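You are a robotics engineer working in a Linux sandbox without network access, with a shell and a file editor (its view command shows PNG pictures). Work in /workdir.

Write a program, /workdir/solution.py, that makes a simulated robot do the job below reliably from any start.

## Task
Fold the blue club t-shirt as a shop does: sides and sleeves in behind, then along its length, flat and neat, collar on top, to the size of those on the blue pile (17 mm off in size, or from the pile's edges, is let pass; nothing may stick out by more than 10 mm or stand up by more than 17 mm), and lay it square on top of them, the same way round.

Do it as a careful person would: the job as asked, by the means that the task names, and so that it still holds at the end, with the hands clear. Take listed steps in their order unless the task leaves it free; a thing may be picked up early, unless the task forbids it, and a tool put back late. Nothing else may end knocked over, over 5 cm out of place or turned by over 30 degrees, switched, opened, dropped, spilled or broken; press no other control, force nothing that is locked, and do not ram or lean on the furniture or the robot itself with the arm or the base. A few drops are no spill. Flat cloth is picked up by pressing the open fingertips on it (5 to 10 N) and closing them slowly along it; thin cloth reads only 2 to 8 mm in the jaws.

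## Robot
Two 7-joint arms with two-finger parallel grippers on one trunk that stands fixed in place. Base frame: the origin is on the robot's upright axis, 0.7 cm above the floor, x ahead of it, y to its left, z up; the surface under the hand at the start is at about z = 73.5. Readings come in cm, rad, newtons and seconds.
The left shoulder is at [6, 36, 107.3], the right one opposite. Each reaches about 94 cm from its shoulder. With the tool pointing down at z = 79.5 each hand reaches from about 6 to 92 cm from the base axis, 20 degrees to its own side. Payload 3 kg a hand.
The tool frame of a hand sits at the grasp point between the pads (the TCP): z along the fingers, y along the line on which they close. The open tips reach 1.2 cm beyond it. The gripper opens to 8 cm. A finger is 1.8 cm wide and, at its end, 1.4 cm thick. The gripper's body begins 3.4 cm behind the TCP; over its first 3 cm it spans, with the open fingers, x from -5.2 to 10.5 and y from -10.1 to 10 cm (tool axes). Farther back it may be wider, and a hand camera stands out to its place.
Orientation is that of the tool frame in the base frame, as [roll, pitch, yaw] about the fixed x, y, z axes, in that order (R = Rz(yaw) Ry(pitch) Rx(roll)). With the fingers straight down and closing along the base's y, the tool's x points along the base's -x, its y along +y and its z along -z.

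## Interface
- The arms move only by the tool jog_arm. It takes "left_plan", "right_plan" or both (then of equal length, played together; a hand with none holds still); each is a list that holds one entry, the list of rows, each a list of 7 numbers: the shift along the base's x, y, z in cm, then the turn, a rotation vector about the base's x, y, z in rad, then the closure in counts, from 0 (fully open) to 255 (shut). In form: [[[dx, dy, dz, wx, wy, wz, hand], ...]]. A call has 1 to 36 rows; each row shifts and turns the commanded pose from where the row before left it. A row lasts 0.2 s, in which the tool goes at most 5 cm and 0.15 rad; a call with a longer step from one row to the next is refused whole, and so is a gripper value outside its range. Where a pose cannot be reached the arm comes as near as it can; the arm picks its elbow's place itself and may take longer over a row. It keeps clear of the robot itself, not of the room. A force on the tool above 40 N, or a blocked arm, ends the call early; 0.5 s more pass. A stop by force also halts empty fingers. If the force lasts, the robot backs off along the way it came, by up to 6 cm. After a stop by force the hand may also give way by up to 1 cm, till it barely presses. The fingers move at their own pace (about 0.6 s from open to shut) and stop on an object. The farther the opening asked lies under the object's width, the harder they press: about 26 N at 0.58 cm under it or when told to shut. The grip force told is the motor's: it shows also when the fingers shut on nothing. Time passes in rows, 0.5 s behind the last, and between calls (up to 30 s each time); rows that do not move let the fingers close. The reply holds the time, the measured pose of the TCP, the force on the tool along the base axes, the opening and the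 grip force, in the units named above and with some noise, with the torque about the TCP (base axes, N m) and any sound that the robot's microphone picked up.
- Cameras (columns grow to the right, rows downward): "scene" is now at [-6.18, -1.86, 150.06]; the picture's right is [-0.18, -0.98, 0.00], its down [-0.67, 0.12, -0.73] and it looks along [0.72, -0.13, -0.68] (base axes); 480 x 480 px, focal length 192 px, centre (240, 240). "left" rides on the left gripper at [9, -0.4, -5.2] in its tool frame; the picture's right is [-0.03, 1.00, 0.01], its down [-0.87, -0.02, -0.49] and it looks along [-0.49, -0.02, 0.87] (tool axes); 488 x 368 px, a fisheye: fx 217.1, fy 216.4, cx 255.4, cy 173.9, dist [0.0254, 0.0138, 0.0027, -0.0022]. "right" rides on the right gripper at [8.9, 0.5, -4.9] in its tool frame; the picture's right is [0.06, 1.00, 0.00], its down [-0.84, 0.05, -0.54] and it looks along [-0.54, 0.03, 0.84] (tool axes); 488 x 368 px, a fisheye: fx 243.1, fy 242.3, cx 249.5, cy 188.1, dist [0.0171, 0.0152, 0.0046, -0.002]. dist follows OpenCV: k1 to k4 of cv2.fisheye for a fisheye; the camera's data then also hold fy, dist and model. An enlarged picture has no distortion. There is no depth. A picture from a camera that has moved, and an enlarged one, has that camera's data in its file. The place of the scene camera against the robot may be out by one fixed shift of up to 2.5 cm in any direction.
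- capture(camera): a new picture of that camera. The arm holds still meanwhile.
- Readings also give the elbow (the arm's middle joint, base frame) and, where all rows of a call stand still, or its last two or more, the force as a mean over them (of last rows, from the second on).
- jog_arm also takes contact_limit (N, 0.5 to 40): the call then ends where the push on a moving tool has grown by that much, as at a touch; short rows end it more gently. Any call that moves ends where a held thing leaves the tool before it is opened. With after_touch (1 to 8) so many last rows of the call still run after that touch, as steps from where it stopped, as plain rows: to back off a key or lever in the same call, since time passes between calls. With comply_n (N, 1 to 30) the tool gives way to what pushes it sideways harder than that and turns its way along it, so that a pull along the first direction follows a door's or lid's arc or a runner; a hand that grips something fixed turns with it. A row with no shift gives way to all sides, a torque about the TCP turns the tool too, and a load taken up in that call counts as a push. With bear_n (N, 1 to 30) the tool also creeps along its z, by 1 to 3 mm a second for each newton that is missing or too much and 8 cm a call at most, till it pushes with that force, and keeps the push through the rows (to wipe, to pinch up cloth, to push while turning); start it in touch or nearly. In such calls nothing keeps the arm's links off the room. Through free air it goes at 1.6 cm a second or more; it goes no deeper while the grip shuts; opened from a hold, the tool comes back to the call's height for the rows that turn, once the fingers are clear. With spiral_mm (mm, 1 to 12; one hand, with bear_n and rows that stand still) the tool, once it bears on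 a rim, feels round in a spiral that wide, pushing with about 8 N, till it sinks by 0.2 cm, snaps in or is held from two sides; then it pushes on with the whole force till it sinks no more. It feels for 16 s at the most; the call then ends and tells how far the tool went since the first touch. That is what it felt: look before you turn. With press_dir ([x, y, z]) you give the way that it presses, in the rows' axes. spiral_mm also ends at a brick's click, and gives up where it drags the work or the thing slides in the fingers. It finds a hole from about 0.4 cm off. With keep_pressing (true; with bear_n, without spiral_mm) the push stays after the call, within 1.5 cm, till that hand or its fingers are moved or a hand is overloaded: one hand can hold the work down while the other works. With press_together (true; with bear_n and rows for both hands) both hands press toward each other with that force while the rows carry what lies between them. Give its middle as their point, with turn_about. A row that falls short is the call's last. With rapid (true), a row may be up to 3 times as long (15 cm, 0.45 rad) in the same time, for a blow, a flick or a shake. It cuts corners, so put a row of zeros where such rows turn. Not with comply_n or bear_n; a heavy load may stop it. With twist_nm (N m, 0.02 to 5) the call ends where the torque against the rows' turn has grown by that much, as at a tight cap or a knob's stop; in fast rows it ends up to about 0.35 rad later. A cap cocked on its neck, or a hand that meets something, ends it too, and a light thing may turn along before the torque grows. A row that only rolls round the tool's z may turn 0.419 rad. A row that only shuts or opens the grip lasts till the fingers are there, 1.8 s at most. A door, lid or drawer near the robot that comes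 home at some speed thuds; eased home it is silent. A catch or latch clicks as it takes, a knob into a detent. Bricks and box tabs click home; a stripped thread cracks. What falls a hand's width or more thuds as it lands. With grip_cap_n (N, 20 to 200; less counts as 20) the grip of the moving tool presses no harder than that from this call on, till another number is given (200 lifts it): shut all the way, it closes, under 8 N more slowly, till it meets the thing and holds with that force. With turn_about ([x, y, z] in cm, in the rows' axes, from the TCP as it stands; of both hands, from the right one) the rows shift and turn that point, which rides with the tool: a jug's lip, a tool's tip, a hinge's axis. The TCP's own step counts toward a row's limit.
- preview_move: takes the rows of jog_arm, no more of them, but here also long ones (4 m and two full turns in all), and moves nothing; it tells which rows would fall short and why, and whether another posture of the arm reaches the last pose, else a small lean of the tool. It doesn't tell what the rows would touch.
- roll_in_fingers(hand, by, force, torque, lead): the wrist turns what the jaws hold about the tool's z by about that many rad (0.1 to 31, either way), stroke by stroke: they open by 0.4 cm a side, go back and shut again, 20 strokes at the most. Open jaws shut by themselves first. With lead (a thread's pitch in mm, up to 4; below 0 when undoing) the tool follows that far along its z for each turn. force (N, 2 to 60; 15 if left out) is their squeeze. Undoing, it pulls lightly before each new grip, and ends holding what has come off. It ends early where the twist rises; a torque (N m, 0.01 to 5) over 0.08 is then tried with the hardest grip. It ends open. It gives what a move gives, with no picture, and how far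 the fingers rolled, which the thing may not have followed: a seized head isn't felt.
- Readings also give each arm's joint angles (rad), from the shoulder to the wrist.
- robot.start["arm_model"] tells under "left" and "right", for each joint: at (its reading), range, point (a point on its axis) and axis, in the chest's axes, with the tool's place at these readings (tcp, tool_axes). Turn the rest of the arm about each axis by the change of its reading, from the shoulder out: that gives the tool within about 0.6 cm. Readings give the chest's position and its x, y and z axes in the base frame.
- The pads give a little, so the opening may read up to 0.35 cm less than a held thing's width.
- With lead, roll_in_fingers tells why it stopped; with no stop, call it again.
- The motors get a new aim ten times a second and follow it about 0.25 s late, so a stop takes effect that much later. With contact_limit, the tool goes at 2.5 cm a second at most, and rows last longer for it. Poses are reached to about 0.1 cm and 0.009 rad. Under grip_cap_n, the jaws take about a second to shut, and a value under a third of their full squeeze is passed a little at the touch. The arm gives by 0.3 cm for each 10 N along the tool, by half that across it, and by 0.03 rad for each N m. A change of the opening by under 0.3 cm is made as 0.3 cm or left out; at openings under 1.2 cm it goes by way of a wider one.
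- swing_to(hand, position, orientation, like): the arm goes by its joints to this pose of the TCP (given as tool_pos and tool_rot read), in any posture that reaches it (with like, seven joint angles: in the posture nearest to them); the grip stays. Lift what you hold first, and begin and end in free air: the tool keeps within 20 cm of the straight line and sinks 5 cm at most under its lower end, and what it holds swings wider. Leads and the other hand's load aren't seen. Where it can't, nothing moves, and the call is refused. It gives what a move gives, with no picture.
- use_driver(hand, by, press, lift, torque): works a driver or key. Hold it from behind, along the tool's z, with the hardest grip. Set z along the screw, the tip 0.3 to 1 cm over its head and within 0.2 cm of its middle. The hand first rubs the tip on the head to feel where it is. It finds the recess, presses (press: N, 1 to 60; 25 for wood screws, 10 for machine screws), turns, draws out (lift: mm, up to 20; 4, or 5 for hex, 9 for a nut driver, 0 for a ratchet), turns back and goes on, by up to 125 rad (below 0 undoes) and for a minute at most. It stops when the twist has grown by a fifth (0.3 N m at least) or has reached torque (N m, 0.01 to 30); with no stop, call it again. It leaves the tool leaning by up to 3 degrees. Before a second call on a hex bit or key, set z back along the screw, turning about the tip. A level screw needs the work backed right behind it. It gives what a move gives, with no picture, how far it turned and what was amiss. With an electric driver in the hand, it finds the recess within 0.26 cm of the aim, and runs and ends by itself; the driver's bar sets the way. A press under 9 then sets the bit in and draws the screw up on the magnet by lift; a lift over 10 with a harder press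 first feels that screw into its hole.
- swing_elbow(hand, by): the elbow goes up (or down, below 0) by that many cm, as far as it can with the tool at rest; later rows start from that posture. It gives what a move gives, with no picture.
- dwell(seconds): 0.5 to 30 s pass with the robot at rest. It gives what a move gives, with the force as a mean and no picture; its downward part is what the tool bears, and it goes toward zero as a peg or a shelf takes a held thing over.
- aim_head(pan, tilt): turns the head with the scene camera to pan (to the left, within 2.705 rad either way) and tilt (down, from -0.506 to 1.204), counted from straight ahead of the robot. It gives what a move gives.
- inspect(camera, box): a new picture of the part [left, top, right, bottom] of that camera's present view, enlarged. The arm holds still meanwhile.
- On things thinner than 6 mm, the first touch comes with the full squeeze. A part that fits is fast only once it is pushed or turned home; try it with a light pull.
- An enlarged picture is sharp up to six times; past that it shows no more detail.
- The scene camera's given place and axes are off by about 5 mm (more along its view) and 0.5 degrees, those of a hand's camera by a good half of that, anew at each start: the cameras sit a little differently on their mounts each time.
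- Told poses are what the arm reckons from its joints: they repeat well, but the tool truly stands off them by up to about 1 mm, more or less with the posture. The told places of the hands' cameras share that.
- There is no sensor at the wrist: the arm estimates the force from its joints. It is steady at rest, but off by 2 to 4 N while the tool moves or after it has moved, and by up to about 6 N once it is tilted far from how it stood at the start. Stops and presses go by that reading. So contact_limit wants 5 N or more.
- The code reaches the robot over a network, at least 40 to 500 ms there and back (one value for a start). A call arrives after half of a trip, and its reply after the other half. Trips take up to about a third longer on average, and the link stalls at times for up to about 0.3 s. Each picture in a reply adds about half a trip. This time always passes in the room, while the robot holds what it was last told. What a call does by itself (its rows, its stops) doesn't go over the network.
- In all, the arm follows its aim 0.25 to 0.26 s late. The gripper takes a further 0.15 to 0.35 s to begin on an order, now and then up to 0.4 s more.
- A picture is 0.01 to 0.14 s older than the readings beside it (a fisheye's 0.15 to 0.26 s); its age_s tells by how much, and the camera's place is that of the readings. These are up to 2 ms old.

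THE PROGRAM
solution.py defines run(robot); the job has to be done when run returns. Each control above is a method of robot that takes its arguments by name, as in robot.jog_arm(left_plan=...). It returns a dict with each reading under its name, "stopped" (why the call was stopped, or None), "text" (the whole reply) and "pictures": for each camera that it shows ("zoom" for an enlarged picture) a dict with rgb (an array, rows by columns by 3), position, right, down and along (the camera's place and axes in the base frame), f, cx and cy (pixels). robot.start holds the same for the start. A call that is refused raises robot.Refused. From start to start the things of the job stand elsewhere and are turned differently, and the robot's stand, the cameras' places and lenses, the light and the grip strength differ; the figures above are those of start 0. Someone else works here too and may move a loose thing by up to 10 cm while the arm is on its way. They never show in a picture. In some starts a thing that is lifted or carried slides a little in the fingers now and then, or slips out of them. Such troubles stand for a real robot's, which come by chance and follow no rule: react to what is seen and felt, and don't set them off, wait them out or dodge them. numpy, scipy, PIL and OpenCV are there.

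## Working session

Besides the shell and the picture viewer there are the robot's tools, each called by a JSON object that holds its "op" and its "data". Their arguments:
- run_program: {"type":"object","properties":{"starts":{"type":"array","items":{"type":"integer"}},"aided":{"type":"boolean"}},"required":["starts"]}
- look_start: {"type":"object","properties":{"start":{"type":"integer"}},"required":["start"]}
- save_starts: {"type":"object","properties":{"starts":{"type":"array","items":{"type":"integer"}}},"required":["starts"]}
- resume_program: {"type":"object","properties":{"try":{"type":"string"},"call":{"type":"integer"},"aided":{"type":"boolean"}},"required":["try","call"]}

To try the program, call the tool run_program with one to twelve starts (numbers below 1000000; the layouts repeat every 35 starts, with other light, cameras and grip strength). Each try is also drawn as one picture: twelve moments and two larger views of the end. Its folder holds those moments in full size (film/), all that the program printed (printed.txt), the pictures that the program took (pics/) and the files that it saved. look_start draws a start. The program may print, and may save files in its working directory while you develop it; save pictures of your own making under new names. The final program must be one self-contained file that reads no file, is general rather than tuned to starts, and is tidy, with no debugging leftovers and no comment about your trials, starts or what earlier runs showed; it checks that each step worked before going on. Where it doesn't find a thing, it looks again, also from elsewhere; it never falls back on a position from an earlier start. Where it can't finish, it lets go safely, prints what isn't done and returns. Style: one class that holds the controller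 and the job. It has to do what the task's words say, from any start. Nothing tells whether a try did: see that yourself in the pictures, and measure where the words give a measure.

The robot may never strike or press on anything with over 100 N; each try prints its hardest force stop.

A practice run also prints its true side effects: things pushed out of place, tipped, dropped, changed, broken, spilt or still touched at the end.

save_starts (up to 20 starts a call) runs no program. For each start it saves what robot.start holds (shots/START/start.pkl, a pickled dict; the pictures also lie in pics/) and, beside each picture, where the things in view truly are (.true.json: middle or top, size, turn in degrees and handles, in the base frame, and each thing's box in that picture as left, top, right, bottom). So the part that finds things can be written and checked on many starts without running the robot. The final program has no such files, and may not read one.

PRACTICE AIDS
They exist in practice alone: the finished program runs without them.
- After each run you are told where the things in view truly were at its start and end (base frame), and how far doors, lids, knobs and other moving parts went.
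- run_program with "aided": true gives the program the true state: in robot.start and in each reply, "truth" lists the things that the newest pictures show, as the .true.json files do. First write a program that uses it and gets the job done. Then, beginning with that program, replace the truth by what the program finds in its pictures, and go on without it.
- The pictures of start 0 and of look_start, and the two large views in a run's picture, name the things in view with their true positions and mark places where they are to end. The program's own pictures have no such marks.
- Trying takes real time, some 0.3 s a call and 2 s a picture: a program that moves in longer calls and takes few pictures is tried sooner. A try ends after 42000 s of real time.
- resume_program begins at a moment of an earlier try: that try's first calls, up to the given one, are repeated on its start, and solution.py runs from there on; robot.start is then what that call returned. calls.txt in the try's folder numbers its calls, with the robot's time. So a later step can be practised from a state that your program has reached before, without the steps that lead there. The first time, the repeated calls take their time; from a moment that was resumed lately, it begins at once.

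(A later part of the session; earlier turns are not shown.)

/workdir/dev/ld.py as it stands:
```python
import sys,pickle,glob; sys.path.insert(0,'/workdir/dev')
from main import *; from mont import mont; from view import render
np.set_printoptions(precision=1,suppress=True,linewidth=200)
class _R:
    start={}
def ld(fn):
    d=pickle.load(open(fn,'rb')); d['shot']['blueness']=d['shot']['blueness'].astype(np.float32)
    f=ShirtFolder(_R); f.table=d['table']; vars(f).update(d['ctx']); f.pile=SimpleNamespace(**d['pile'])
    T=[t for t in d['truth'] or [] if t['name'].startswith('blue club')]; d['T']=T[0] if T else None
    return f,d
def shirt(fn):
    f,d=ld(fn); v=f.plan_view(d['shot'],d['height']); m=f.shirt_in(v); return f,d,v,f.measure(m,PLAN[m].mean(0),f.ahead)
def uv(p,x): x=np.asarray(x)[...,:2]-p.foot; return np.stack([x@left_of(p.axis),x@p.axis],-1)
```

```bash
cd /workdir && sed -n 900,1124p dev/main.py; cat dev/hook.py
```

```text
                              for poses in arc])
            self.move(*arc[done::-1], step=4)
            self.release(HANDS, opening, rise=4)
            raise
        self.release(HANDS, opening, 1.5 * unit((arc[-1]["left"] - arc[0]["left"])[:2]), rise=4.5)

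    def on_own_sides(self, poses):
        """These poses raised and moved sideways, so that the arms can pass each other."""
        leftward, clear = left_of(self.ahead), {}
        for hand, pose in poses.items():
            aside = max(0, 18 - SIDE[hand] * (pose[:2] - self.origin) @ leftward)
            ahead = max(0, 40 - (pose[:2] - SHOULDER[hand][:2]) @ self.ahead)
            clear[hand] = np.r_[pose[:2] + SIDE[hand] * aside * leftward + ahead * self.ahead, 14, pose[3], 0, 0]
        return clear

    def parting(self, poses):
        """Waypoints on which the hands leave for their own sides: the second one low and first."""
        first, second = poses
        clear = self.on_own_sides(poses)
        return self.raised({first: poses[first], second: clear[second]}, 6, -3), clear

    def fold(self, ways, opening, view):
        """Makes a fold in the first of the ways, each its grips and arc, that the arms can go."""
        for grips, arc in ways:
            above = self.raised(arc[-1], 4.5)
            if self.feasible(self.on_own_sides(grips), self.raised(grips, 9, 4), grips, *arc,
                             above, *self.parting(above)):
                break
        self.move(self.on_own_sides(grips))
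        try:
            self.pinch(grips, opening, view)
            self.turn_over(arc, opening)
        finally:
            self.move(*self.parting(self.lifted(0, grips)))

    def fold_side(self, far, view, shirt, lines):
        """Folds in the side of the hand `far`: it takes the sleeve, the other hand the hem.

        `lines` tells how far from the middle the fold lies at the sleeve and at the hem. The
        hand at the hem ducks as much as it must to pass under the other arm.
        """
        near, side = OTHER[far], SIDE[far]
        outward = side * left_of(shirt.axis)
        sleeve = self.extreme(shirt, side, 0.5) - self.inset(1.2) * unit(outward + 0.45 * shirt.axis)
        ways = []
        for splay, duck, tilts in ((0, 0, (0.3, 0.3)), (0, 0.35, (0, 0.3)), (1, 0.35, (0, 0.15))):
            away = unit(shirt.axis + splay * outward)
            grips = {far: self.grip(far, sleeve, shirt.axis),
                     near: self.pose(near, self.hem_corner(shirt, side, 1.3), 1.8, -away, duck * away)}
            goals = {}
            for (hand, grip), line, tilt in zip(grips.items(), lines + FOLD_LOSS, tilts):
                flap = (grip[:2] - shirt.foot) @ outward - line
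                goals[hand] = grip + [*(-2 * flap * outward), 0.8, 0, *(tilt * outward)]
                if not self.reaches(hand, goals[hand]):
                    goals[hand] = self.grip(hand, goals[hand][:2], -heading(grip[3])) + [0, 0, 1, 0, 0, 0]
            ways.append((grips, self.arc(grips, goals, 0.85)))
        self.fold(ways, 2.8, view)

    def side_lines(self, shirt):
        """How far each side lies from the middle, at the sleeves and at the hem."""
        top, hem = (self.borders(shirt.mask, shirt.foot, shirt.axis, stations * shirt.length)
                    for stations in (np.linspace(0.62, 0.85, 9), np.linspace(0.05, 0.25, 9)))
        return {hand: np.array([np.median(top[hand]), np.median(hem[hand])]) for hand in HANDS}

    def fold_sides(self, view, shirt):
        """Folds both sides in to the pile's width, a little narrower toward the hem."""
        half = shirt.width / 2
        wanted, error = (self.pile.width - NARROWER) / 2, np.zeros(2)
        for hand in ("right", "left"):
            width = shirt.width
            for _ in range(4):
                lines = self.side_lines(shirt)
                target = lines[hand][1] - half + wanted
                if hand == "left":
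                    error = lines["right"] + target - 2 * wanted
                if np.abs(error).max() > 2.5:
                    raise RuntimeError("a side fold came out crooked")
                try:
                    self.fold_side(hand, view, shirt, target - 0.7 * error)
                except RuntimeError as setback:
                    print(f"The side fold had a setback: {setback}.")
                view, shirt = self.look_at_shirt()
                if shirt.width < width - 2:
                    break
            else:
                raise RuntimeError("the sides could not be folded")

    def fold_length(self):
        """Folds the hem over to the collar, first drawing the strip near if need be.

        The hands lean apart, so that the forearms have room.
        """
        view, strip = self.look_at_shirt()
        if abs(strip.width - self.pile.width + NARROWER.mean()) > 1.8 or strip.length < 1.8 * self.pile.length:
            raise RuntimeError("the folded sides do not match the pile")
        landing = strip.length - 2.9
        pull = max(0, self.place(strip, 0, landing) @ self.ahead - EASY_REACH)
        halves = self.borders(strip.mask, strip.foot, strip.axis, [2, 3, 4])
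        ways = []
        for inward, forward in ((0.15, 0.13), (0, 0), (0.3, 0)):
            grips, starts, goals = {}, {}, {}
            for hand in HANDS:
                outward = SIDE[hand] * left_of(strip.axis)
                u = SIDE[hand] * max(np.median(halves[hand]) - 1.8, 6)
                hem = self.ends(strip, [u])[0][0]
                grips[hand] = self.pose(hand, self.place(strip, u, hem + self.inset(0.7)), 2.2, outward,
                                        forward * strip.axis - inward * outward)
                starts[hand] = grips[hand] + [*(-pull * strip.axis), 0.5, 0, 0, 0]
                goals[hand] = self.pose(hand, self.place(strip, u, landing - pull - hem), 3.7, outward,
                                        -0.3 * outward - 0.25 * strip.axis)
            ways.append((grips, self.arc(starts, goals, 0.73)))
        self.fold(ways, 3.6, view)
        self.shirt_at = self.place(strip, 0, strip.length - pull - 9)

    # ---------------------------------------------------------------- stacking

    def carry_to_pile(self):
        """Lifts the folded shirt by its fold and lays it on the pile, collar first, front up."""
        self.look_at_pile()
        view, parcel = self.look_at_shirt(1.2)
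        pile = self.pile
        if abs(parcel.width - pile.width) > 2.4 or abs(parcel.length - pile.length) > 4:
            raise RuntimeError("the folded shirt does not match the pile")
        quarter = min((np.pi / 2, -np.pi / 2), key=lambda turn: max(
            abs(bearing(parcel.axis) + turn - self.easy_yaw("right", parcel.foot)),
            abs(bearing(pile.axis) - turn - self.easy_yaw("right", pile.foot))))
        yaw = bearing(parcel.axis) + quarter
        self.pinch({"right": np.r_[self.place(parcel, 0, 3.2), 2.8, yaw, 0.22 * parcel.axis]},
                   8, view, force=10, bear_n=12)

        def over_pile(v, height, lean=0.0):
            return {"right": np.r_[self.place(pile, 0, v), pile.height + height,
                                   bearing(pile.axis) - quarter, lean * pile.axis]}

        drop, lean = pile.length - 4, 0.35 - 0.15 * max(0, pile.axis @ left_of(self.ahead))
        self.move(*({"right": np.r_[self.place(parcel, 0, v), height, yaw, 0, 0]}
                    for v, height in ((5.5, 11), (13, 20), (13, pile.height + drop + 5))),
                  over_pile(drop + 7, drop + 5), step=4)
        self.follow_pile()
        self.move(over_pile(drop + 7, drop + 1.5), over_pile(drop + 1, drop - 1), over_pile(11.5, 10),
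                  over_pile(7.6, 5.5, lean / 2), over_pile(5.5, 2.7, lean), step=3)
        self.release(["right"], 4.8, -2 * pile.axis)

    def follow_pile(self):
        """Goes by the pile's emblem, seen past the hanging shirt, if the pile has been moved."""
        pile = self.pile
        found = self.emblem_near(self.picture("right"), pile.height, pile.emblem)
        if found is not None and 1.5 < np.linalg.norm(found[0] - pile.emblem) < 15:
            turn = heading(bearing(found[1]) - bearing(pile.emblem_axis))
            turn = np.array([turn, left_of(turn)])
            pile.centre, pile.foot = found[0] + (np.array([pile.centre, pile.foot]) - pile.emblem) @ turn
            pile.axis = pile.axis @ turn
            pile.emblem, pile.emblem_axis = found

    def over_stack(self, xy, height, turn=0.0):
        """The right hand with its open fingers across the pile."""
        pose = self.pose("right", self.pile.centre, height, -self.pile.axis)
        return {"right": np.r_[xy, height, pose[3] + turn, 0, 0]}

    def touch_stack(self):
        """The height at which the fingertips bear lightly on the stack."""
        self.press(self.over_stack(self.pile.centre, self.pile.height + 3.2), 8, None, 5)
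        touch = self.now("right")[2]
        self.move(self.lifted(5, ["right"]))
        return touch

    def pat_flat(self, touch):
        """Presses the folds down with the fingertips."""
        spots = [(0, 2), (0, 7), (0, 12), (0, 17), (3, 14), (3, 8), (3, 2), (-3, 2), (-3, 8), (-3, 14)]
        self.move(*(self.over_stack(self.place(self.pile, u, v), touch + height)
                    for u, v in spots for height in (4, 0.8, 0, 0, 4)))

    def square_up(self, touch):
        """Nudges the shirt till it lies square on the pile, and checks its edges."""
        pile = self.pile
        for nudges_left in range(5, -1, -1):
            stack = self.folded_shirt(self.picture_from_above(pile.centre, 30), pile.height + 2.4, pile.centre)
            if stack is None:
                raise RuntimeError("the shirt does not lie folded and front up on the pile")
            shift = pile.centre - stack.centre
            turn = wrap(bearing(pile.emblem_axis) - bearing(stack.emblem_axis))
            if not nudges_left or np.linalg.norm(shift) < 0.5 and abs(turn) < 0.055:
                break
            start = stack.centre - pile.axis
            end = start + shift + min(0.6, np.linalg.norm(shift)) * unit(shift)
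            self.move(*(self.over_stack(start, touch + height, -1.2 * turn) for height in (8, 1, 0.1)))
            self.move(self.over_stack(end, touch + 0.1), step=0.4)
            self.move(self.lifted(5, ["right"]))
        excess = np.array([stack.length - pile.length, stack.width - pile.width])
        edges = np.abs(np.array([pile.axis, left_of(pile.axis)]) @ shift) + excess / 2
        if max(*excess, *edges) > TOLERANCE or abs(turn) > 0.15:
            raise RuntimeError("the shirt does not lie square on the pile")

    def persist(self, step):
        """Gives a step three tries."""
        for _ in range(2):
            try:
                return step()
            except RuntimeError as setback:
                print(f"Trying again: {setback}.")
                self.let_go()
        return step()

    def fold_and_carry(self):
        self.fold_sides(*self.spread())
        self.persist(self.fold_length)
        self.persist(self.carry_to_pile)

    def run(self):
        try:
            self.survey()
            self.persist(self.fold_and_carry)
            touch = self.touch_stack()
            self.pat_flat(touch)
            self.square_up(touch)
            print("The shirt lies folded on the pile.")
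        except RuntimeError as failure:
            print(f"Not done: {failure}.")
        if self.origin is not None:
            with suppress(RuntimeError):
                self.let_go()


def run(robot):
    ShirtFolder(robot).run()


# ---- development hook ----
import time, pickle, traceback
_log=open('log.txt','w',buffering=1)
_arm=open('arm.txt','w',buffering=1)
def print(*a): _log.write(' '.join(map(str,a))+'\n')
np.set_printoptions(precision=1,suppress=True,linewidth=200)
class Stop(BaseException): pass
def _brief(r):
    if isinstance(r,SimpleNamespace) and hasattr(r,'length'):
        return 'c%s a%.1f L%.1f W%.1f'%(r.centre,np.degrees(bearing(r.axis)),r.length,r.width)+(' h%.2f e%s ea%.1f'%(r.height,r.emblem,np.degrees(bearing(r.emblem_axis))) if hasattr(r,'height') else '')
    if isinstance(r,tuple): return ' '.join(_brief(x) for x in r)
    if isinstance(r,(bool,np.bool_,str,float,int)): return str(r)
    return ''
class Dev(ShirtFolder):
    LIMIT=1e9; STOP_AT=None; REAL=1e9
    def __init__(s,robot):
        super().__init__(robot); s.n=0; s.t0=time.time(); s.k=0; s.depth=0; s.marks=None
    def call(s,name,**k):
        if s.state.get('t',0)>s.LIMIT or time.time()-s.t0>s.REAL: raise Stop('limit')
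        s.n+=1; t=s.state.get('t',0)
        if name=='swing_to': print('      swing',s.n,k['hand'],np.array(s.state[k['hand']+'_joint angles']))
        r=super().call(name,**k)
        for l in r['text'].split('\n'):
            if not l.startswith(('t:','left_','right_','chest','head','taken','left joints','right joints','stops so far','hardest press','every row')) and 'of its own' not in l and 'as was asked' not in l: print('      >',s.n,name,l.replace('out of reach, approached as far as the arm can','').replace('; another posture of the arm reaches the last pose','')[:130])
        if name in('jog_arm','swing_to'):
            c=99 if s.mat is None else np.array(s.state['right_elbow'][:2])@left_of(s.ahead)-s.mat+100
            _arm.write('%d %s t%.1f wall %.0f '%(s.n,name[:5],s.state['t'],c)+' | '.join('%s e%s q%s'%(s.now(h),np.array(s.state[h+'_elbow']).round(),np.array(s.state[h+'_joint angles'])) for h in HANDS)+'\n')
            if c<11: print('      ! elbow to wall %.0f'%c,s.n)
        return r
    def truth(s):
        for t in s.state.get('truth',[]):
            if t['name'].startswith('blue club'): return t
    def picture(s,cam):
        s.shot=super().picture(cam); s.shot['name']=cam; return s.shot
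    def keep(s,tag,height=0.4,centre=None):
        s.k+=1; sh={k:v for k,v in s.shot.items()}
        s.kept=dict(tag=tag,shot=sh,table=s.table,height=height,centre=centre,truth=s.state.get('truth'),pinch=[],n=s.n,
                    ctx={k:getattr(s,k) for k in ('ahead','near','mat','origin','shirt_at')},pile=s.slim(s.pile),hands={h:s.now(h) for h in HANDS})
        s.kept['shot']['blueness']=sh['blueness'].astype(np.float16); s.flush()
    def slim(s,p): return None if p is None else {k:v for k,v in vars(p).items() if k!='mask'}
    def flush(s): pickle.dump(s.kept,open('v%02d_%s.pkl'%(s.k,s.kept['tag']),'wb'))
    def look_at_shirt(s,height=0.4):
        v,p=super().look_at_shirt(height); s.keep('shirt',height,s.shirt_at); t=s.truth()
        print('    look',s.n,_brief(p),'area %.0f'%(p.mask.sum()/25),'flat/sl',int(s.body_is_flat(p)),'%.3f %.3f off %.1f'%(s.sleeve_reach(p,1),s.sleeve_reach(p,-1),s.offset(p)),'open',t and t['lies_open'],'top %.1f'%(t['top_z']-s.table) if t else '')
        return v,p
    def look_at_pile(s):
        super().look_at_pile(); s.keep('pile',s.pile.height-.7,s.pile.centre); print('    pile',s.n,_brief(s.pile))
    def follow_pile(s):
        e=s.pile.emblem; super().follow_pile(); s.keep('over',s.pile.height,s.pile.centre); f=s.emblem_near(s.shot,s.pile.height,e); t=s.truth()
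        print('    over: emblem moved',f and f[0]-e,'hang',t and (s.tool('right')[0][2]-np.array([t['neck']]+t['own_corners'][:2])[:,2]))
    def folded_shirt(s,shot,height,near):
        r=super().folded_shirt(shot,height,near); t=s.truth()
        if height>5.2 and r is not None and s.pile: print('    stack',s.n,'off',uv(s.pile,r.centre)-[0,s.pile.length/2],'emb',uv(s.pile,r.emblem)-uv(s.pile,s.pile.emblem),'ang %.1f L%.1f W%.1f'%(np.degrees(bearing(r.emblem_axis)-bearing(s.pile.emblem_axis)),r.length,r.width),t and 'top %.1f'%(t['top_z']-s.table))
        return r
    def recognise(s,p):
        f=super().recognise(p); print('    fit %.2f axis %.0f crease %d hem %d sleeves %d'%(f.match,np.degrees(bearing(f.axis)),f.crease,len(f.hem),len(f.sleeves))); return f
    def press(s,grips,*a,**k):
        s.kept['pinch']+=[g for g in grips.values()]; s.flush(); super().press(grips,*a,**k)
    def release(s,hands,*a,**k):
        s.lastw={h:s.state[h+'_gripper_width'] for h in HANDS}; super().release(hands,*a,**k)
    def plan_view(s,shot,height=0.4):
        s.lastview=super().plan_view(shot,height)
        if height==0.7: s.keep('trail',0.7,s.spot(16,0))
        return s.lastview
    def pinch(s,grips,opening,view=None,**k):
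        t=s.state['t']
        try: super().pinch(grips,opening,view,**k)
        except RuntimeError: print('    MISS',getattr(s,'lastw','')); raise
        finally:
            m=''
            if view is not None:
                a=s.lastview.seen&(np.linalg.norm(PLAN-next(iter(grips.values()))[:2],axis=2)<6); m='diff %.2f'%np.mean(s.lastview.cloth[a]!=view.cloth[a])
            print('    pinch',s.n,m,*['%s %s lean%.2f F%.0f w%.2f'%(h[0],s.now(h)[:3],np.linalg.norm(s.now(h)[4:]),s.state[h+'_force'][2],s.state[h+'_gripper_width']) for h in grips],'dt %.1f'%(s.state['t']-t))
    def survey(s):
        super().survey(); s.keep('pile',s.pile.height-.7,s.pile.centre)
        print('    table %.2f yaw %.1f near %.1f mat %.1f origin %s pile %s'%(s.table,np.degrees(bearing(s.ahead)),s.near,s.mat,s.origin,_brief(s.pile)))
    def zoom(s,xy,h=2,R=17):
        c=s.call('capture',camera='scene')['pictures']['scene']; d=np.r_[xy,s.table+h]-c['position']; z=d@c['along']
        u,v=c['cx']+c['f']*(d@c['right'])/z,c['cy']+c['f']*(d@c['down'])/z; r=c['f']*R/z
        s.call('inspect',camera='scene',box=[int(u-r),int(v-r),int(u+r),int(v+r)])
    def top(s,tag):
        s.call('capture',camera='right'); t=s.truth(); print('    top',tag,s.n,t and '%.1f'%(t['top_z']-s.table),t and (np.array(t['own_corners'])[:,2]-s.table))
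    def final_zoom(s):
        s.zoom(s.pile.centre,5)
        for t in s.state.get('truth',[]):
            if 't-shirt' in t['name']: print('    truth',{k:v for k,v in t.items() if k not in('box','name')})
def _stage(name):
    inner=getattr(Dev,name)
    def f(s,*a,**k):
        print('%s n%d t%.0f real%.0f'%(name,s.n,s.state.get('t',0),time.time()-s.t0),*[x for x in a if isinstance(x,(str,float))])
        if name==s.STOP_AT: raise Stop(name)
        try: r=inner(s,*a,**k)
        finally:
            if name=='square_up': s.keep('stack',s.pile.height+1.7,s.pile.centre)
        if _brief(r): print('    ->',_brief(r))
        return r
    setattr(Dev,name,f)
for _n in 'survey pick draw_out lay_hanging_side_out lay_by_hem slide flip lay_by_shoulders fold_side fold_length carry_to_pile touch_stack pat_flat square_up let_go'.split():
    if hasattr(Dev,_n): _stage(_n)
def go(d,f):
    try: f()
    except Stop as e: print('STOP',e)
    except Exception: print(traceback.format_exc())
    print('end n%d t%.0f real%.0f'%(d.n,d.state.get('t',0),time.time()-d.t0)); d.LIMIT=d.REAL=1e9
    if d.pile is not None: d.final_zoom()
def run(robot):
    d=Dev(robot); go(d,d.run)
def uv(p,x): x=np.asarray(x)[...,:2]-p.foot; return np.stack([x@left_of(p.axis),x@p.axis],-1)
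```

```bash
cd /workdir && sed -i "s/unroll_sleeve='u'/slide='s',flip='FLIP'/" dev/brief.py && sed -i "s/(w\[-1\]\[:3\] if w\[0\]=='pat_flat' else '')/(w[-1][:3] if w[0]=='pat_flat' else w[-1][0] if w[0]=='slide' else '')/" dev/brief.py && python3 dev/brief.py 039 | cut -c1-1800; python3 dev/t6.py runs/039*
```

```text
37: P D Ly HEM (0 .89.77) SH (1 .69.68) sl (1 .63.79) sr (1 .65.80) sr (1 .68.79) sr (1 .79.79) sl (0 .70.82) SH HEM (0 .80.85) SH (1 .64.62) sl (1 .62.78) sr (1 .62.77) sr (1 .63.77) sr (1 .64.76) sr (1 .67.75) sr (1 .68.74) sr (1 .69.72) sr (1 .77.69) sl (0 .70.81) SH HEM (0 .78.76) SH (1 .65.64) sl (1 .63.79) sr (1 .64.80) sr (1 .66.80) sr (1 .68.80) sr (1 .70.80) sr (0 .75.80) SH HEM (0 .77.75) SH (1 .63.61) sl <the shirt could not be spread out.> go (1 .62.80) sr (1 .63.80) sr (1 .64.81) sr (1 .64.81) sr (1 .66.80) sr <STOP limit> n409 t780 real2703
38: >7:stopped in row 17 (left hand): the force on the tool passed its limit at 40 N (the readings are from after the stop); the commande P D Ly HEM (1 .65.65) sl (1 .67.76) sr (1 .82.73) sl (1 .68.80) sr (1 .82.79) FS FS FL C w0.84 pat6.2 SQ {[-0.3 -0.1] ang -4.1 L21.9 W18.0 top 6.9} {[-0.1 -0. ] ang -1.5 L21.7 W17.9 top 6.9} <The shirt lies folded on the pile.> go n152 t368 real1759
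40: P D Ly HEM (0 .81.77) SH (1 .63.62) sl (0 .66.79) SH HEM (0 .77.76) SH (1 .63.63) sl (0 .66.82) SH HEM (0 .75.76) SH (1 .61.62) sl (0 .63.82) SH HEM (0 .75.78) SH (1 .61.65) sl (0 .65.82) SH HEM (0 .76.76) SH (1 .62.63) sl (0 .64.82) SH HEM swr (0 .74.79) SH (1 .62.66) sl (0 .64.81) SH HEM (0 .76.76) SH <STOP limit> n246 t630 real2721
45: P D Ly HEM (1 .68.65) sl >59:right hand : row 3 (row 3: the arm would meet the other arm; short by 4.3 cm and 0.035 rad) <a pose was out of reach.> swl P D Ly swl P D Ly P D Ly P D Ly HEM swl (1 .69.67) sl (1 .66.79) sr (0 .82.79) SH (1 .61.61) sr (1 .74.63) sl (0 .65.79) SH (0 .64.56) SH (0 .63.62) HEM (1 .69.68) sl <STOP limit> n243 t564 real2734
52: P D Ly HEM (0 .75.69) SH (1 .70.67) sl (1 .69.77) sr (0 .81.76) SH (1 .65.65) sl (1 .67.78) sr (1 .69.76) sr SH P D Ly swl P D Ly HEM (0 .64.64) P D Ly (0 .85.83) FLIP HEM P D Ly P D Ly <STOP limit> n245 t600 real2735
58: !wall11 P D Ly HEM (0 .75.66) SH (1 .66.62) sr (1 .74.66) sl (1 .67.74) sr (1 .81.73) sl (1 .67.74) sr (1 .82.74) FS FS FL C w0.87 >158:right hand : row 8 (row 8: joint 5, 6 at its end (1 is at the shoulder); short by 0.3 cm and 0.07 rad) <a pose was out of reach.> go >160:right hand : row 1 (row 1: joint 5, 6 at its end (1 is at the shoulder); short by 3.7 cm and 0.0 rad) >161:right hand : row 1 (row 1: joint 5, 6 at its end (1 is at the shoulder); short by 1.1 cm and 0.105 rad) n161 t355 real1670
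62: P D Ly HEM swl (0 .80.74) SH (1 .66.67) sl (1 .66.79) sr (1 .78.74) sl (1 .65.80) sr (1 .81.80) FS FS FL C swl pat6.2 SQ {[ 0.8 -0. ] ang -3.7 L24.1 W18.5 top 6.5} {[0.8 0.1] ang -3.7 L24.2 W18.4 top 6.5} {[ 0.9 -0.1] ang -2.8 L24.2 W18.4 top 6.5} {[ 0.8 -0. ] ang -3.1 L24.3 W18.3 top 6.5} {[ 0.8 -0. ] ang -3.8 L24.3 W18.4 top 6.5} {[ 0.9 -0. ] ang -3.7 L24.2 W18.3 top 6.5} <the shirt does not lie square on the pile.> go n183 t430 real1961
69: P D Ly Ly Ly HEM (0 .74.69) SH (1 .67.64) sl (1 .72.79) sr (1 .73.81) sr (1 .80.79) FS FS FL C >158:stopped in row 1 (right hand): the force on the tool passed its limit at 43 N (the readings are from after the stop); the commande pat5.8 SQ {[0. 2.6] ang 8.0 L25.7 W17.1 top 8.2} <the shirt does not lie folded and front up on the pile.> go n178 t397 real2029
039_start38 strip L43.5 W [16.  18.2 18.8] neck [-0.  41.6] top 2.9 parcel L22.2 W18.2 neck [ 0.4 18.9] hem [21.2 20.6] top 3.9
   pile L21.9 W18.3 | fold [ 0.6  0.1 -0.2] sides [8.9 8.9 8.6] [9.1 9.2 8.8] neck [-1.1 20.3] hem [20.  19.8] top 6.9 
   corners [[-8.5, 0.8], [8.6, 0.7], [-7.2, 20.4], [6.7, 20.5]] pile [[-6.6, -0.6], [7.1, -0.6], [-9.1, 19.6], [9.6, 19.9]]
039_start62 strip L43.3 W [16.4 18.4 19.2] neck [-1.8 42.5] top 3.5 parcel L21.4 W18.4 neck [-2. 21.] hem [19.8 20.1] top 4.5
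   pile L21.7 W18.2 | fold [-0.6 -1.3 -1.9] sides [ 9.9 10.1  9.9] [7.5 8.2 8.6] neck [ 1.1 22.2] hem [17.5 15. ] top 6.5 
   corners [[-7.1, -1.7], [9.0, -0.1], [-8.4, 20.6], [8.9, 22.1]] pile [[-7.4, -0.6], [6.5, -0.6], [-9.8, 19.7], [8.7, 19.9]]
039_start69 strip L43.4 W [16.6 18.  18.2] neck [ 0.1 42.4] top 3.6 parcel L21.6 W18.7 neck [-0.9 20.7] hem [20.1 20. ] top 3.7
   pile L22.1 W18.4 | fold [1.1 0.8 0.9] sides [7.8 8.6 8.8] [7.8 8.1 8.6] neck [ 0.5 25.1] hem [19.9 21.4] top 8.1 
   corners [[-7.1, 5.5], [7.5, 7.6], [-9.7, 25.1], [5.1, 26.1]] pile [[-7.3, -0.5], [6.6, -0.4], [-9.7, 19.5], [9.1, 19.9]]
```

```bash
cd /workdir; head -60 runs/039_start37/log.txt | cut -c1-220; ls runs/039_start37 | head -80
```

```text
survey n0 t0 real0
    table 73.18 yaw 11.8 near 46.8 mat 16.5 origin [50.  -3.2] pile c[ 83.8 -38.2] a-16.6 L22.0 W18.2 h3.11 e[ 82.5 -37.1] ea-16.6
    look 18 c[74.  -6.9] a12.8 L18.3 W21.6 area 348 flat/sl 0 0.898 0.969 off -8.2 open 0.24 top 7.3
    fit 0.44 axis 110 crease 0 hem 0 sleeves 0
pick n18 t30 real25 right
    pinch 24 diff 0.11 r [ 82.8 -16.5   1.3] lean0.06 F7 w0.34 dt 8.0
draw_out n24 t42 real65 right
    pinch 30  l [70.4  1.3  1.6] lean0.00 F6 w0.63 dt 11.1
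lay_hanging_side_out n30 t60 real316
    look 37 c[77.3  1.2] a17.7 L32.3 W31.4 area 1022 flat/sl 0 0.910 0.862 off 0.1 open 0.67 top 4.4
    fit 0.88 axis 24 crease 10 hem 2 sleeves 1
    pinch 44 diff 0.02 l [58.4  8.8  1.5] lean0.01 F4 w0.29 r [ 71.7 -15.6   1.8] lean0.00 F6 w0.36 dt 7.3
lay_by_hem n44 t89 real484 27.814983372276178
    look 50 c[64.7 -2.7] a5.1 L33.8 W32.1 area 1107 flat/sl 0 0.892 0.774 off -4.1 open 0.74 top 3.4
lay_by_shoulders n50 t106 real587
    pinch 55 diff 0.13 l [75.2 12.   1.5] lean0.01 F6 w0.55 r [ 76.9 -15.5   1.5] lean0.00 F6 w0.38 dt 14.0
    look 61 c[71.2  0.7] a13.1 L43.3 W31.9 area 1408 flat/sl 1 0.693 0.689 off -0.4 open 0.94 top 2.4
slide n61 t134 real773 left
    look 72 c[72.1 13.3] a21.4 L42.1 W31.4 area 1363 flat/sl 1 0.638 0.798 off 13.1 open 0.93 top 2.3
slide n72 t157 real830 right
    look 83 c[72.1 12.7] a19.8 L42.1 W31.8 area 1383 flat/sl 1 0.656 0.801 off 12.3 open 0.94 top 2.3
slide n83 t174 real866 right
    look 94 c[72.3 11.8] a17.1 L42.4 W32.2 area 1420 flat/sl 1 0.683 0.798 off 10.9 open 0.96 top 2.5
slide n94 t191 real902 right
    look 105 c[76.5  0.4] a-3.5 L42.7 W31.3 area 1445 flat/sl 1 0.796 0.792 off -4.2 open 0.97 top 2.0
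slide n105 t207 real950 left
    look 114 c[70.6 12.9] a12.6 L40.7 W32.6 area 1361 flat/sl 0 0.704 0.826 off 11.6 open 0.93 top 3.7
lay_by_shoulders n114 t227 real998
    pinch 120 diff 0.06 l [48.9 21.6  1.4] lean0.01 F6 w0.34 r [56.1 -4.9  1.5] lean0.01 F4 w0.44 dt 6.1
lay_by_hem n120 t239 real1029 27.546736648830112
    look 126 c[65.1  0.8] a11.1 L35.5 W32.0 area 1202 flat/sl 0 0.807 0.852 off 0.7 open 0.81 top 2.5
lay_by_shoulders n126 t258 real1148
    pinch 131 diff 0.08 l [74.9 16.7  1.5] lean0.01 F6 w0.53 r [ 80.2 -10.2   1.5] lean0.01 F3 w0.42 dt 14.5
    look 137 c[71.5  0.6] a14.3 L43.4 W32.0 area 1371 flat/sl 1 0.645 0.622 off -0.3 open 0.91 top 2.3
slide n137 t287 real1303 left
    look 148 c[72.5 13.6] a23.8 L42.0 W31.5 area 1350 flat/sl 1 0.620 0.782 off 13.7 open 0.92 top 2.5
slide n148 t308 real1368 right
    look 159 c[72.6 13.5] a23.1 L42.1 W31.6 area 1358 flat/sl 1 0.625 0.776 off 13.4 open 0.92 top 2.4
slide n159 t326 real1407 right
    look 170 c[72.6 13.3] a22.5 L42.0 W31.8 area 1365 flat/sl 1 0.633 0.773 off 13.1 open 0.92 top 2.4
slide n170 t343 real1452 right
    look 181 c[72.8 12.8] a21.5 L42.0 W32.2 area 1380 flat/sl 1 0.649 0.764 off 12.5 open 0.93 top 2.5
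slide n181 t362 real1494 right
    look 192 c[72.9 12. ] a19.7 L42.2 W32.3 area 1402 flat/sl 1 0.670 0.751 off 11.4 open 0.94 top 2.7
slide n192 t378 real1538 right
    look 203 c[73.  11.3] a17.8 L42.5 W32.5 area 1417 flat/sl 1 0.683 0.740 off 10.4 open 0.95 top 2.8
slide n203 t394 real1577 right
    look 214 c[73.4 10. ] a15.3 L42.9 W32.3 area 1431 flat/sl 1 0.697 0.725 off 8.6 open 0.95 top 2.8
slide n214 t411 real1619 right
    look 225 c[77.1 -0.2] a-3.9 L42.8 W30.6 area 1385 flat/sl 1 0.773 0.695 off -5.0 open 0.93 top 3.2
slide n225 t428 real1680 left
    look 234 c[70.5 12.4] a11.9 L41.3 W32.3 area 1387 flat/sl 0 0.705 0.817 off 11.1 open 0.95 top 3.1
lay_by_shoulders n234 t450 real1732
    pinch 240 diff 0.06 l [47.9 21.3  1.5] lean0.00 F5 w0.34 r [54.6 -5.8  1.5] lean0.00 F8 w0.46 dt 11.1
lay_by_hem n240 t467 real1784 27.928385202155887
    look 246 c[65.3  1.2] a11.8 L36.4 W32.0 area 1198 flat/sl 0 0.782 0.760 off 1.1 open 0.8 top 3.2
lay_by_shoulders n246 t485 real1869
    pinch 251 diff 0.10 l [75.5 17.2  1.5] lean0.01 F3 w0.42 r [81.1 -9.5  1.5] lean0.06 F6 w0.42 dt 13.8
    look 257 c[71.1  0.7] a14.7 L43.2 W32.0 area 1380 flat/sl 1 0.652 0.648 off -0.1 open 0.92 top 2.4
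slide n257 t514 real1996 left
arm.txt
calls.txt
film
film.png
log.txt
pics
printed.txt
solution.py
v01_pile.pkl
v02_shirt.pkl
v03_trail.pkl
v04_shirt.pkl
v05_shirt.pkl
v06_shirt.pkl
v07_shirt.pkl
v08_shirt.pkl
v09_shirt.pkl
v10_shirt.pkl
v11_shirt.pkl
v12_shirt.pkl
v13_shirt.pkl
v14_shirt.pkl
v15_shirt.pkl
v16_shirt.pkl
v17_shirt.pkl
v18_shirt.pkl
v19_shirt.pkl
v20_shirt.pkl
v21_shirt.pkl
v22_shirt.pkl
v23_shirt.pkl
v24_shirt.pkl
v25_shirt.pkl
v26_shirt.pkl
v27_shirt.pkl
v28_shirt.pkl
v29_shirt.pkl
v30_shirt.pkl
v31_shirt.pkl
v32_shirt.pkl
v33_shirt.pkl
v34_shirt.pkl
v35_shirt.pkl
v36_shirt.pkl
v37_shirt.pkl
```

```bash
cd /workdir && cat dev/view.py; python3 dev/view.py 3 480 runs/039_start37/v0[6-9]_shirt.pkl runs/039_start37/v1[01]_shirt.pkl; sed -n '/^6[2-9] /p;/^7[0-9] /p;/^8[0-3] /p' runs/039_start37/arm.txt | cut -c1-250
```

```text
# usage: view.py COLS SIZE files(pkl)...  -> /tmp/m.png ; plan views with robot at the bottom (x up, y left)
import sys,pickle,os; sys.path.insert(0,'/workdir/dev')
from main import *; from mont import mont
def sample(shot,P):
    rays=P-shot['position']; x,y,z=(rays@shot[a] for a in('right','down','along'))
    if shot.get('model')=='fisheye':
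        r=np.hypot(x,y)+1e-9; a=np.arctan2(r,z); g=a*np.polyval([*shot['dist'][::-1],1],a*a)/r
    else: g=1/np.maximum(z,1e-3)
    return cv2.remap(shot['rgb'][...,::-1].copy(),(shot['cx']+shot['f']*x*g).astype(np.float32),(shot['cy']+shot.get('fy',shot['f'])*y*g).astype(np.float32),cv2.INTER_CUBIC)
def render(f,R=None,N=480):
    d=pickle.load(open(f,'rb')); sh=d['shot']; sh['blueness']=sh['blueness'].astype(np.float32); tag=d['tag']
    if tag=='hang':
        l,r=[d['hands'][h][:3]+[0,0,d['table']] for h in HANDS]; t=np.linspace(-30,30,N); A,D=np.meshgrid(-t,t+25)
        im=sample(sh,(l+r)/2+A[...,None]*unit(l-r)-D[...,None]*[0,0,1])
        for k in range(0,56,10): cv2.line(im,(0,int((k+5)*N/60)),(10,int((k+5)*N/60)),(0,255,255),1)
    else:
        R=R or float(os.environ.get('R',0)) or {'shirt':30,'trail':36}.get(tag,17); c=np.array(d['centre']); t=np.linspace(R,-R,N); Y,X=np.meshgrid(c[1]+t,c[0]+t)
        im=sample(sh,np.dstack([X,Y,X*0+d['table']+d['height']]))
        im=np.clip(im*(150/max(60,np.percentile(im,70))),0,255).astype(np.uint8)
        px=lambda p:(int(round((c[1]+R-p[1])*N/2/R)),int(round((c[0]+R-p[0])*N/2/R)))
        x=d['ctx']
        if x['origin'] is not None: cv2.drawMarker(im,px(x['origin']),(0,255,0),0,10)
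        for g in d['pinch']:
            e=left_of(heading(g[3]))*1.5; cv2.line(im,px(g[:2]-e),px(g[:2]+e),(0,0,255),2)
        p=d['pile']
        if p and tag in('pile','stack'):
            q=[p['centre']+a*p['length']/2*p['axis']+b*p['width']/2*left_of(p['axis']) for a,b in((1,1),(1,-1),(-1,-1),(-1,1))]
            cv2.polylines(im,[np.array([px(a) for a in q])],True,(0,255,255),1)
        for t_ in d['truth'] or []:
            if t_['name'].startswith('blue club') and 'own_corners' in t_:
                for i,q in enumerate(t_['own_corners']): cv2.circle(im,px(q),3,(255,0,255),-1); cv2.putText(im,str(i),px(q),0,.6,(255,0,255),2)
        cv2.line(im,(5,N-5),(5+int(10*N/2/R),N-5),(0,255,255),2)
    cv2.putText(im,f.split('start')[-1].replace('.pkl','').replace('/',' ')+' n%d'%d['n'],(3,22),0,0.8,(0,255,255),2)
    return im
if __name__=='__main__':
    mont([render(f) for f in sys.argv[3:]],cols=int(sys.argv[1]),size=int(sys.argv[2]))
62 jog_a t140.5 wall 45 [68.9 15.5 10.8  1.6 -0.  -0. ] e[ 28.  23. 127.] q[ 0.6  0.7 -0.4  1.8  0.3  0.8  1.7] | [ 59.4 -37.6  30.    1.8   0.   -0. ] e[ 14. -36. 139.] q[ 0.5  0.  -0.6  2.2 -0.   1.  -1.8]
63 jog_a t142.0 wall 45 [69.  15.5 10.8  1.6 -0.   0. ] e[ 29.  23. 127.] q[ 0.6  0.7 -0.4  1.7  0.3  0.8  1.7] | [ 59.4 -37.6  30.    1.8   0.   -0. ] e[ 14. -36. 139.] q[ 0.5 -0.  -0.6  2.2 -0.   1.  -1.8]
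65 jog_a t144.0 wall 45 [69.1 15.5  1.8  1.6 -0.  -0. ] e[ 31.  22. 122.] q[ 0.6  0.9 -0.3  1.7  0.4  0.6  1.7] | [ 59.4 -37.6  30.    1.8   0.   -0. ] e[ 14. -36. 139.] q[ 0.5 -0.  -0.6  2.2 -0.   1.  -1.8]
66 jog_a t145.7 wall 45 [69.2 15.5  1.4  1.6  0.  -0. ] e[ 32.  22. 122.] q[ 0.6  0.9 -0.3  1.7  0.4  0.6  1.7] | [ 59.4 -37.6  30.1   1.8   0.   -0. ] e[ 14. -36. 139.] q[ 0.5 -0.  -0.6  2.2 -0.   1.  -1.8]
67 jog_a t148.5 wall 45 [68.4 28.1  1.4  1.8  0.  -0. ] e[ 32.  26. 124.] q[ 0.5  0.8 -0.3  1.8  0.5  0.6  1.6] | [ 59.4 -37.6  30.    1.8   0.   -0. ] e[ 14. -36. 139.] q[ 0.5 -0.  -0.6  2.2 -0.   1.  -1.8]
68 jog_a t149.5 wall 45 [68.2 28.3  7.   1.8 -0.  -0. ] e[ 30.  26. 127.] q[ 0.5  0.7 -0.4  1.9  0.4  0.6  1.6] | [ 59.4 -37.6  30.    1.8   0.   -0. ] e[ 14. -36. 139.] q[ 0.5 -0.  -0.6  2.2 -0.   1.  -1.8]
69 jog_a t155.5 wall 58 [59.3 35.4 30.1 -1.4 -0.  -0. ] e[ 14.  36. 139.] q[ 0.1 -0.  -0.1  2.2  0.   1.  -1.3] | [59.9 12.2 41.1  3.2  0.4  0. ] e[ 18. -22. 134.] q[ 0.9  0.4 -0.2  1.5 -0.2  1.  -2.3]
71 jog_a t156.6 wall 58 [59.2 35.5 30.  -1.4 -0.  -0. ] e[ 14.  36. 139.] q[ 0.1 -0.  -0.1  2.2  0.   1.  -1.4] | [62.3 11.3 41.1  3.2  0.4  0. ] e[ 20. -22. 133.] q[ 0.9  0.4 -0.2  1.5 -0.2  1.  -2.4]
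73 jog_a t159.9 wall 57 [59.3 35.6 30.  -1.4 -0.  -0. ] e[ 14.  36. 139.] q[ 0.1 -0.  -0.1  2.2  0.   1.  -1.4] | [78.7  0.1 10.8  2.8  0.2 -0.1] e[ 34. -20. 114.] q[ 0.6  1.1 -0.2  1.  -0.   0.9 -2.3]
74 jog_a t162.3 wall 57 [59.3 35.6 30.  -1.4 -0.  -0. ] e[ 14.  36. 139.] q[ 0.1 -0.  -0.1  2.2  0.   1.  -1.4] | [78.6 -0.  10.7  2.8  0.2 -0.1] e[ 34. -20. 114.] q[ 0.6  1.1 -0.2  1.  -0.   0.9 -2.3]
76 jog_a t164.1 wall 57 [59.3 35.6 30.  -1.4 -0.  -0. ] e[ 14.  36. 139.] q[ 0.1 -0.  -0.1  2.2  0.   1.  -1.4] | [78.6  0.   1.9  2.8  0.2 -0.1] e[ 34. -20. 108.] q[ 0.6  1.3 -0.1  0.8 -0.   0.9 -2.3]
77 jog_a t165.8 wall 57 [59.3 35.6 30.  -1.4 -0.  -0. ] e[ 14.  36. 139.] q[ 0.1 -0.  -0.1  2.2  0.   1.  -1.4] | [78.8  0.1  1.6  2.8  0.2 -0.1] e[ 34. -20. 107.] q[ 0.5  1.3 -0.1  0.8 -0.   0.9 -2.3]
78 jog_a t168.8 wall 54 [59.3 35.6 30.  -1.4 -0.  -0. ] e[ 14.  36. 139.] q[ 0.1 -0.  -0.1  2.2  0.   1.  -1.4] | [ 74.7 -13.4   1.3   1.5  -0.    0. ] e[ 34. -23. 117.] q[ 0.5  1.  -0.2  1.4  0.3  0.8 -1.4]
79 jog_a t169.8 wall 54 [59.3 35.6 30.  -1.4 -0.  -0. ] e[ 14.  36. 139.] q[ 0.1 -0.  -0.1  2.2  0.   1.  -1.4] | [ 74.6 -13.7   7.    1.5  -0.    0. ] e[ 33. -24. 121.] q[ 0.5  0.9 -0.2  1.4  0.3  0.8 -1.3]
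80 jog_a t172.8 wall 53 [59.2 35.4 29.9 -1.4 -0.   0. ] e[ 14.  36. 139.] q[ 0.1 -0.  -0.1  2.2 -0.   1.  -1.3] | [62.4  0.6 41.   3.1  0.4 -0. ] e[ 17. -28. 137.] q[ 0.7  0.2 -0.1  1.8 -0.3  0.9 -2.3]
82 jog_a t174.4 wall 58 [59.2 35.6 30.  -1.4 -0.  -0. ] e[ 14.  36. 139.] q[ 0.1 -0.  -0.1  2.2  0.   1.  -1.4] | [62.6 11.2 41.1  3.2  0.4  0. ] e[ 20. -22. 133.] q[ 0.8  0.4 -0.1  1.4 -0.3  1.  -2.3]
```

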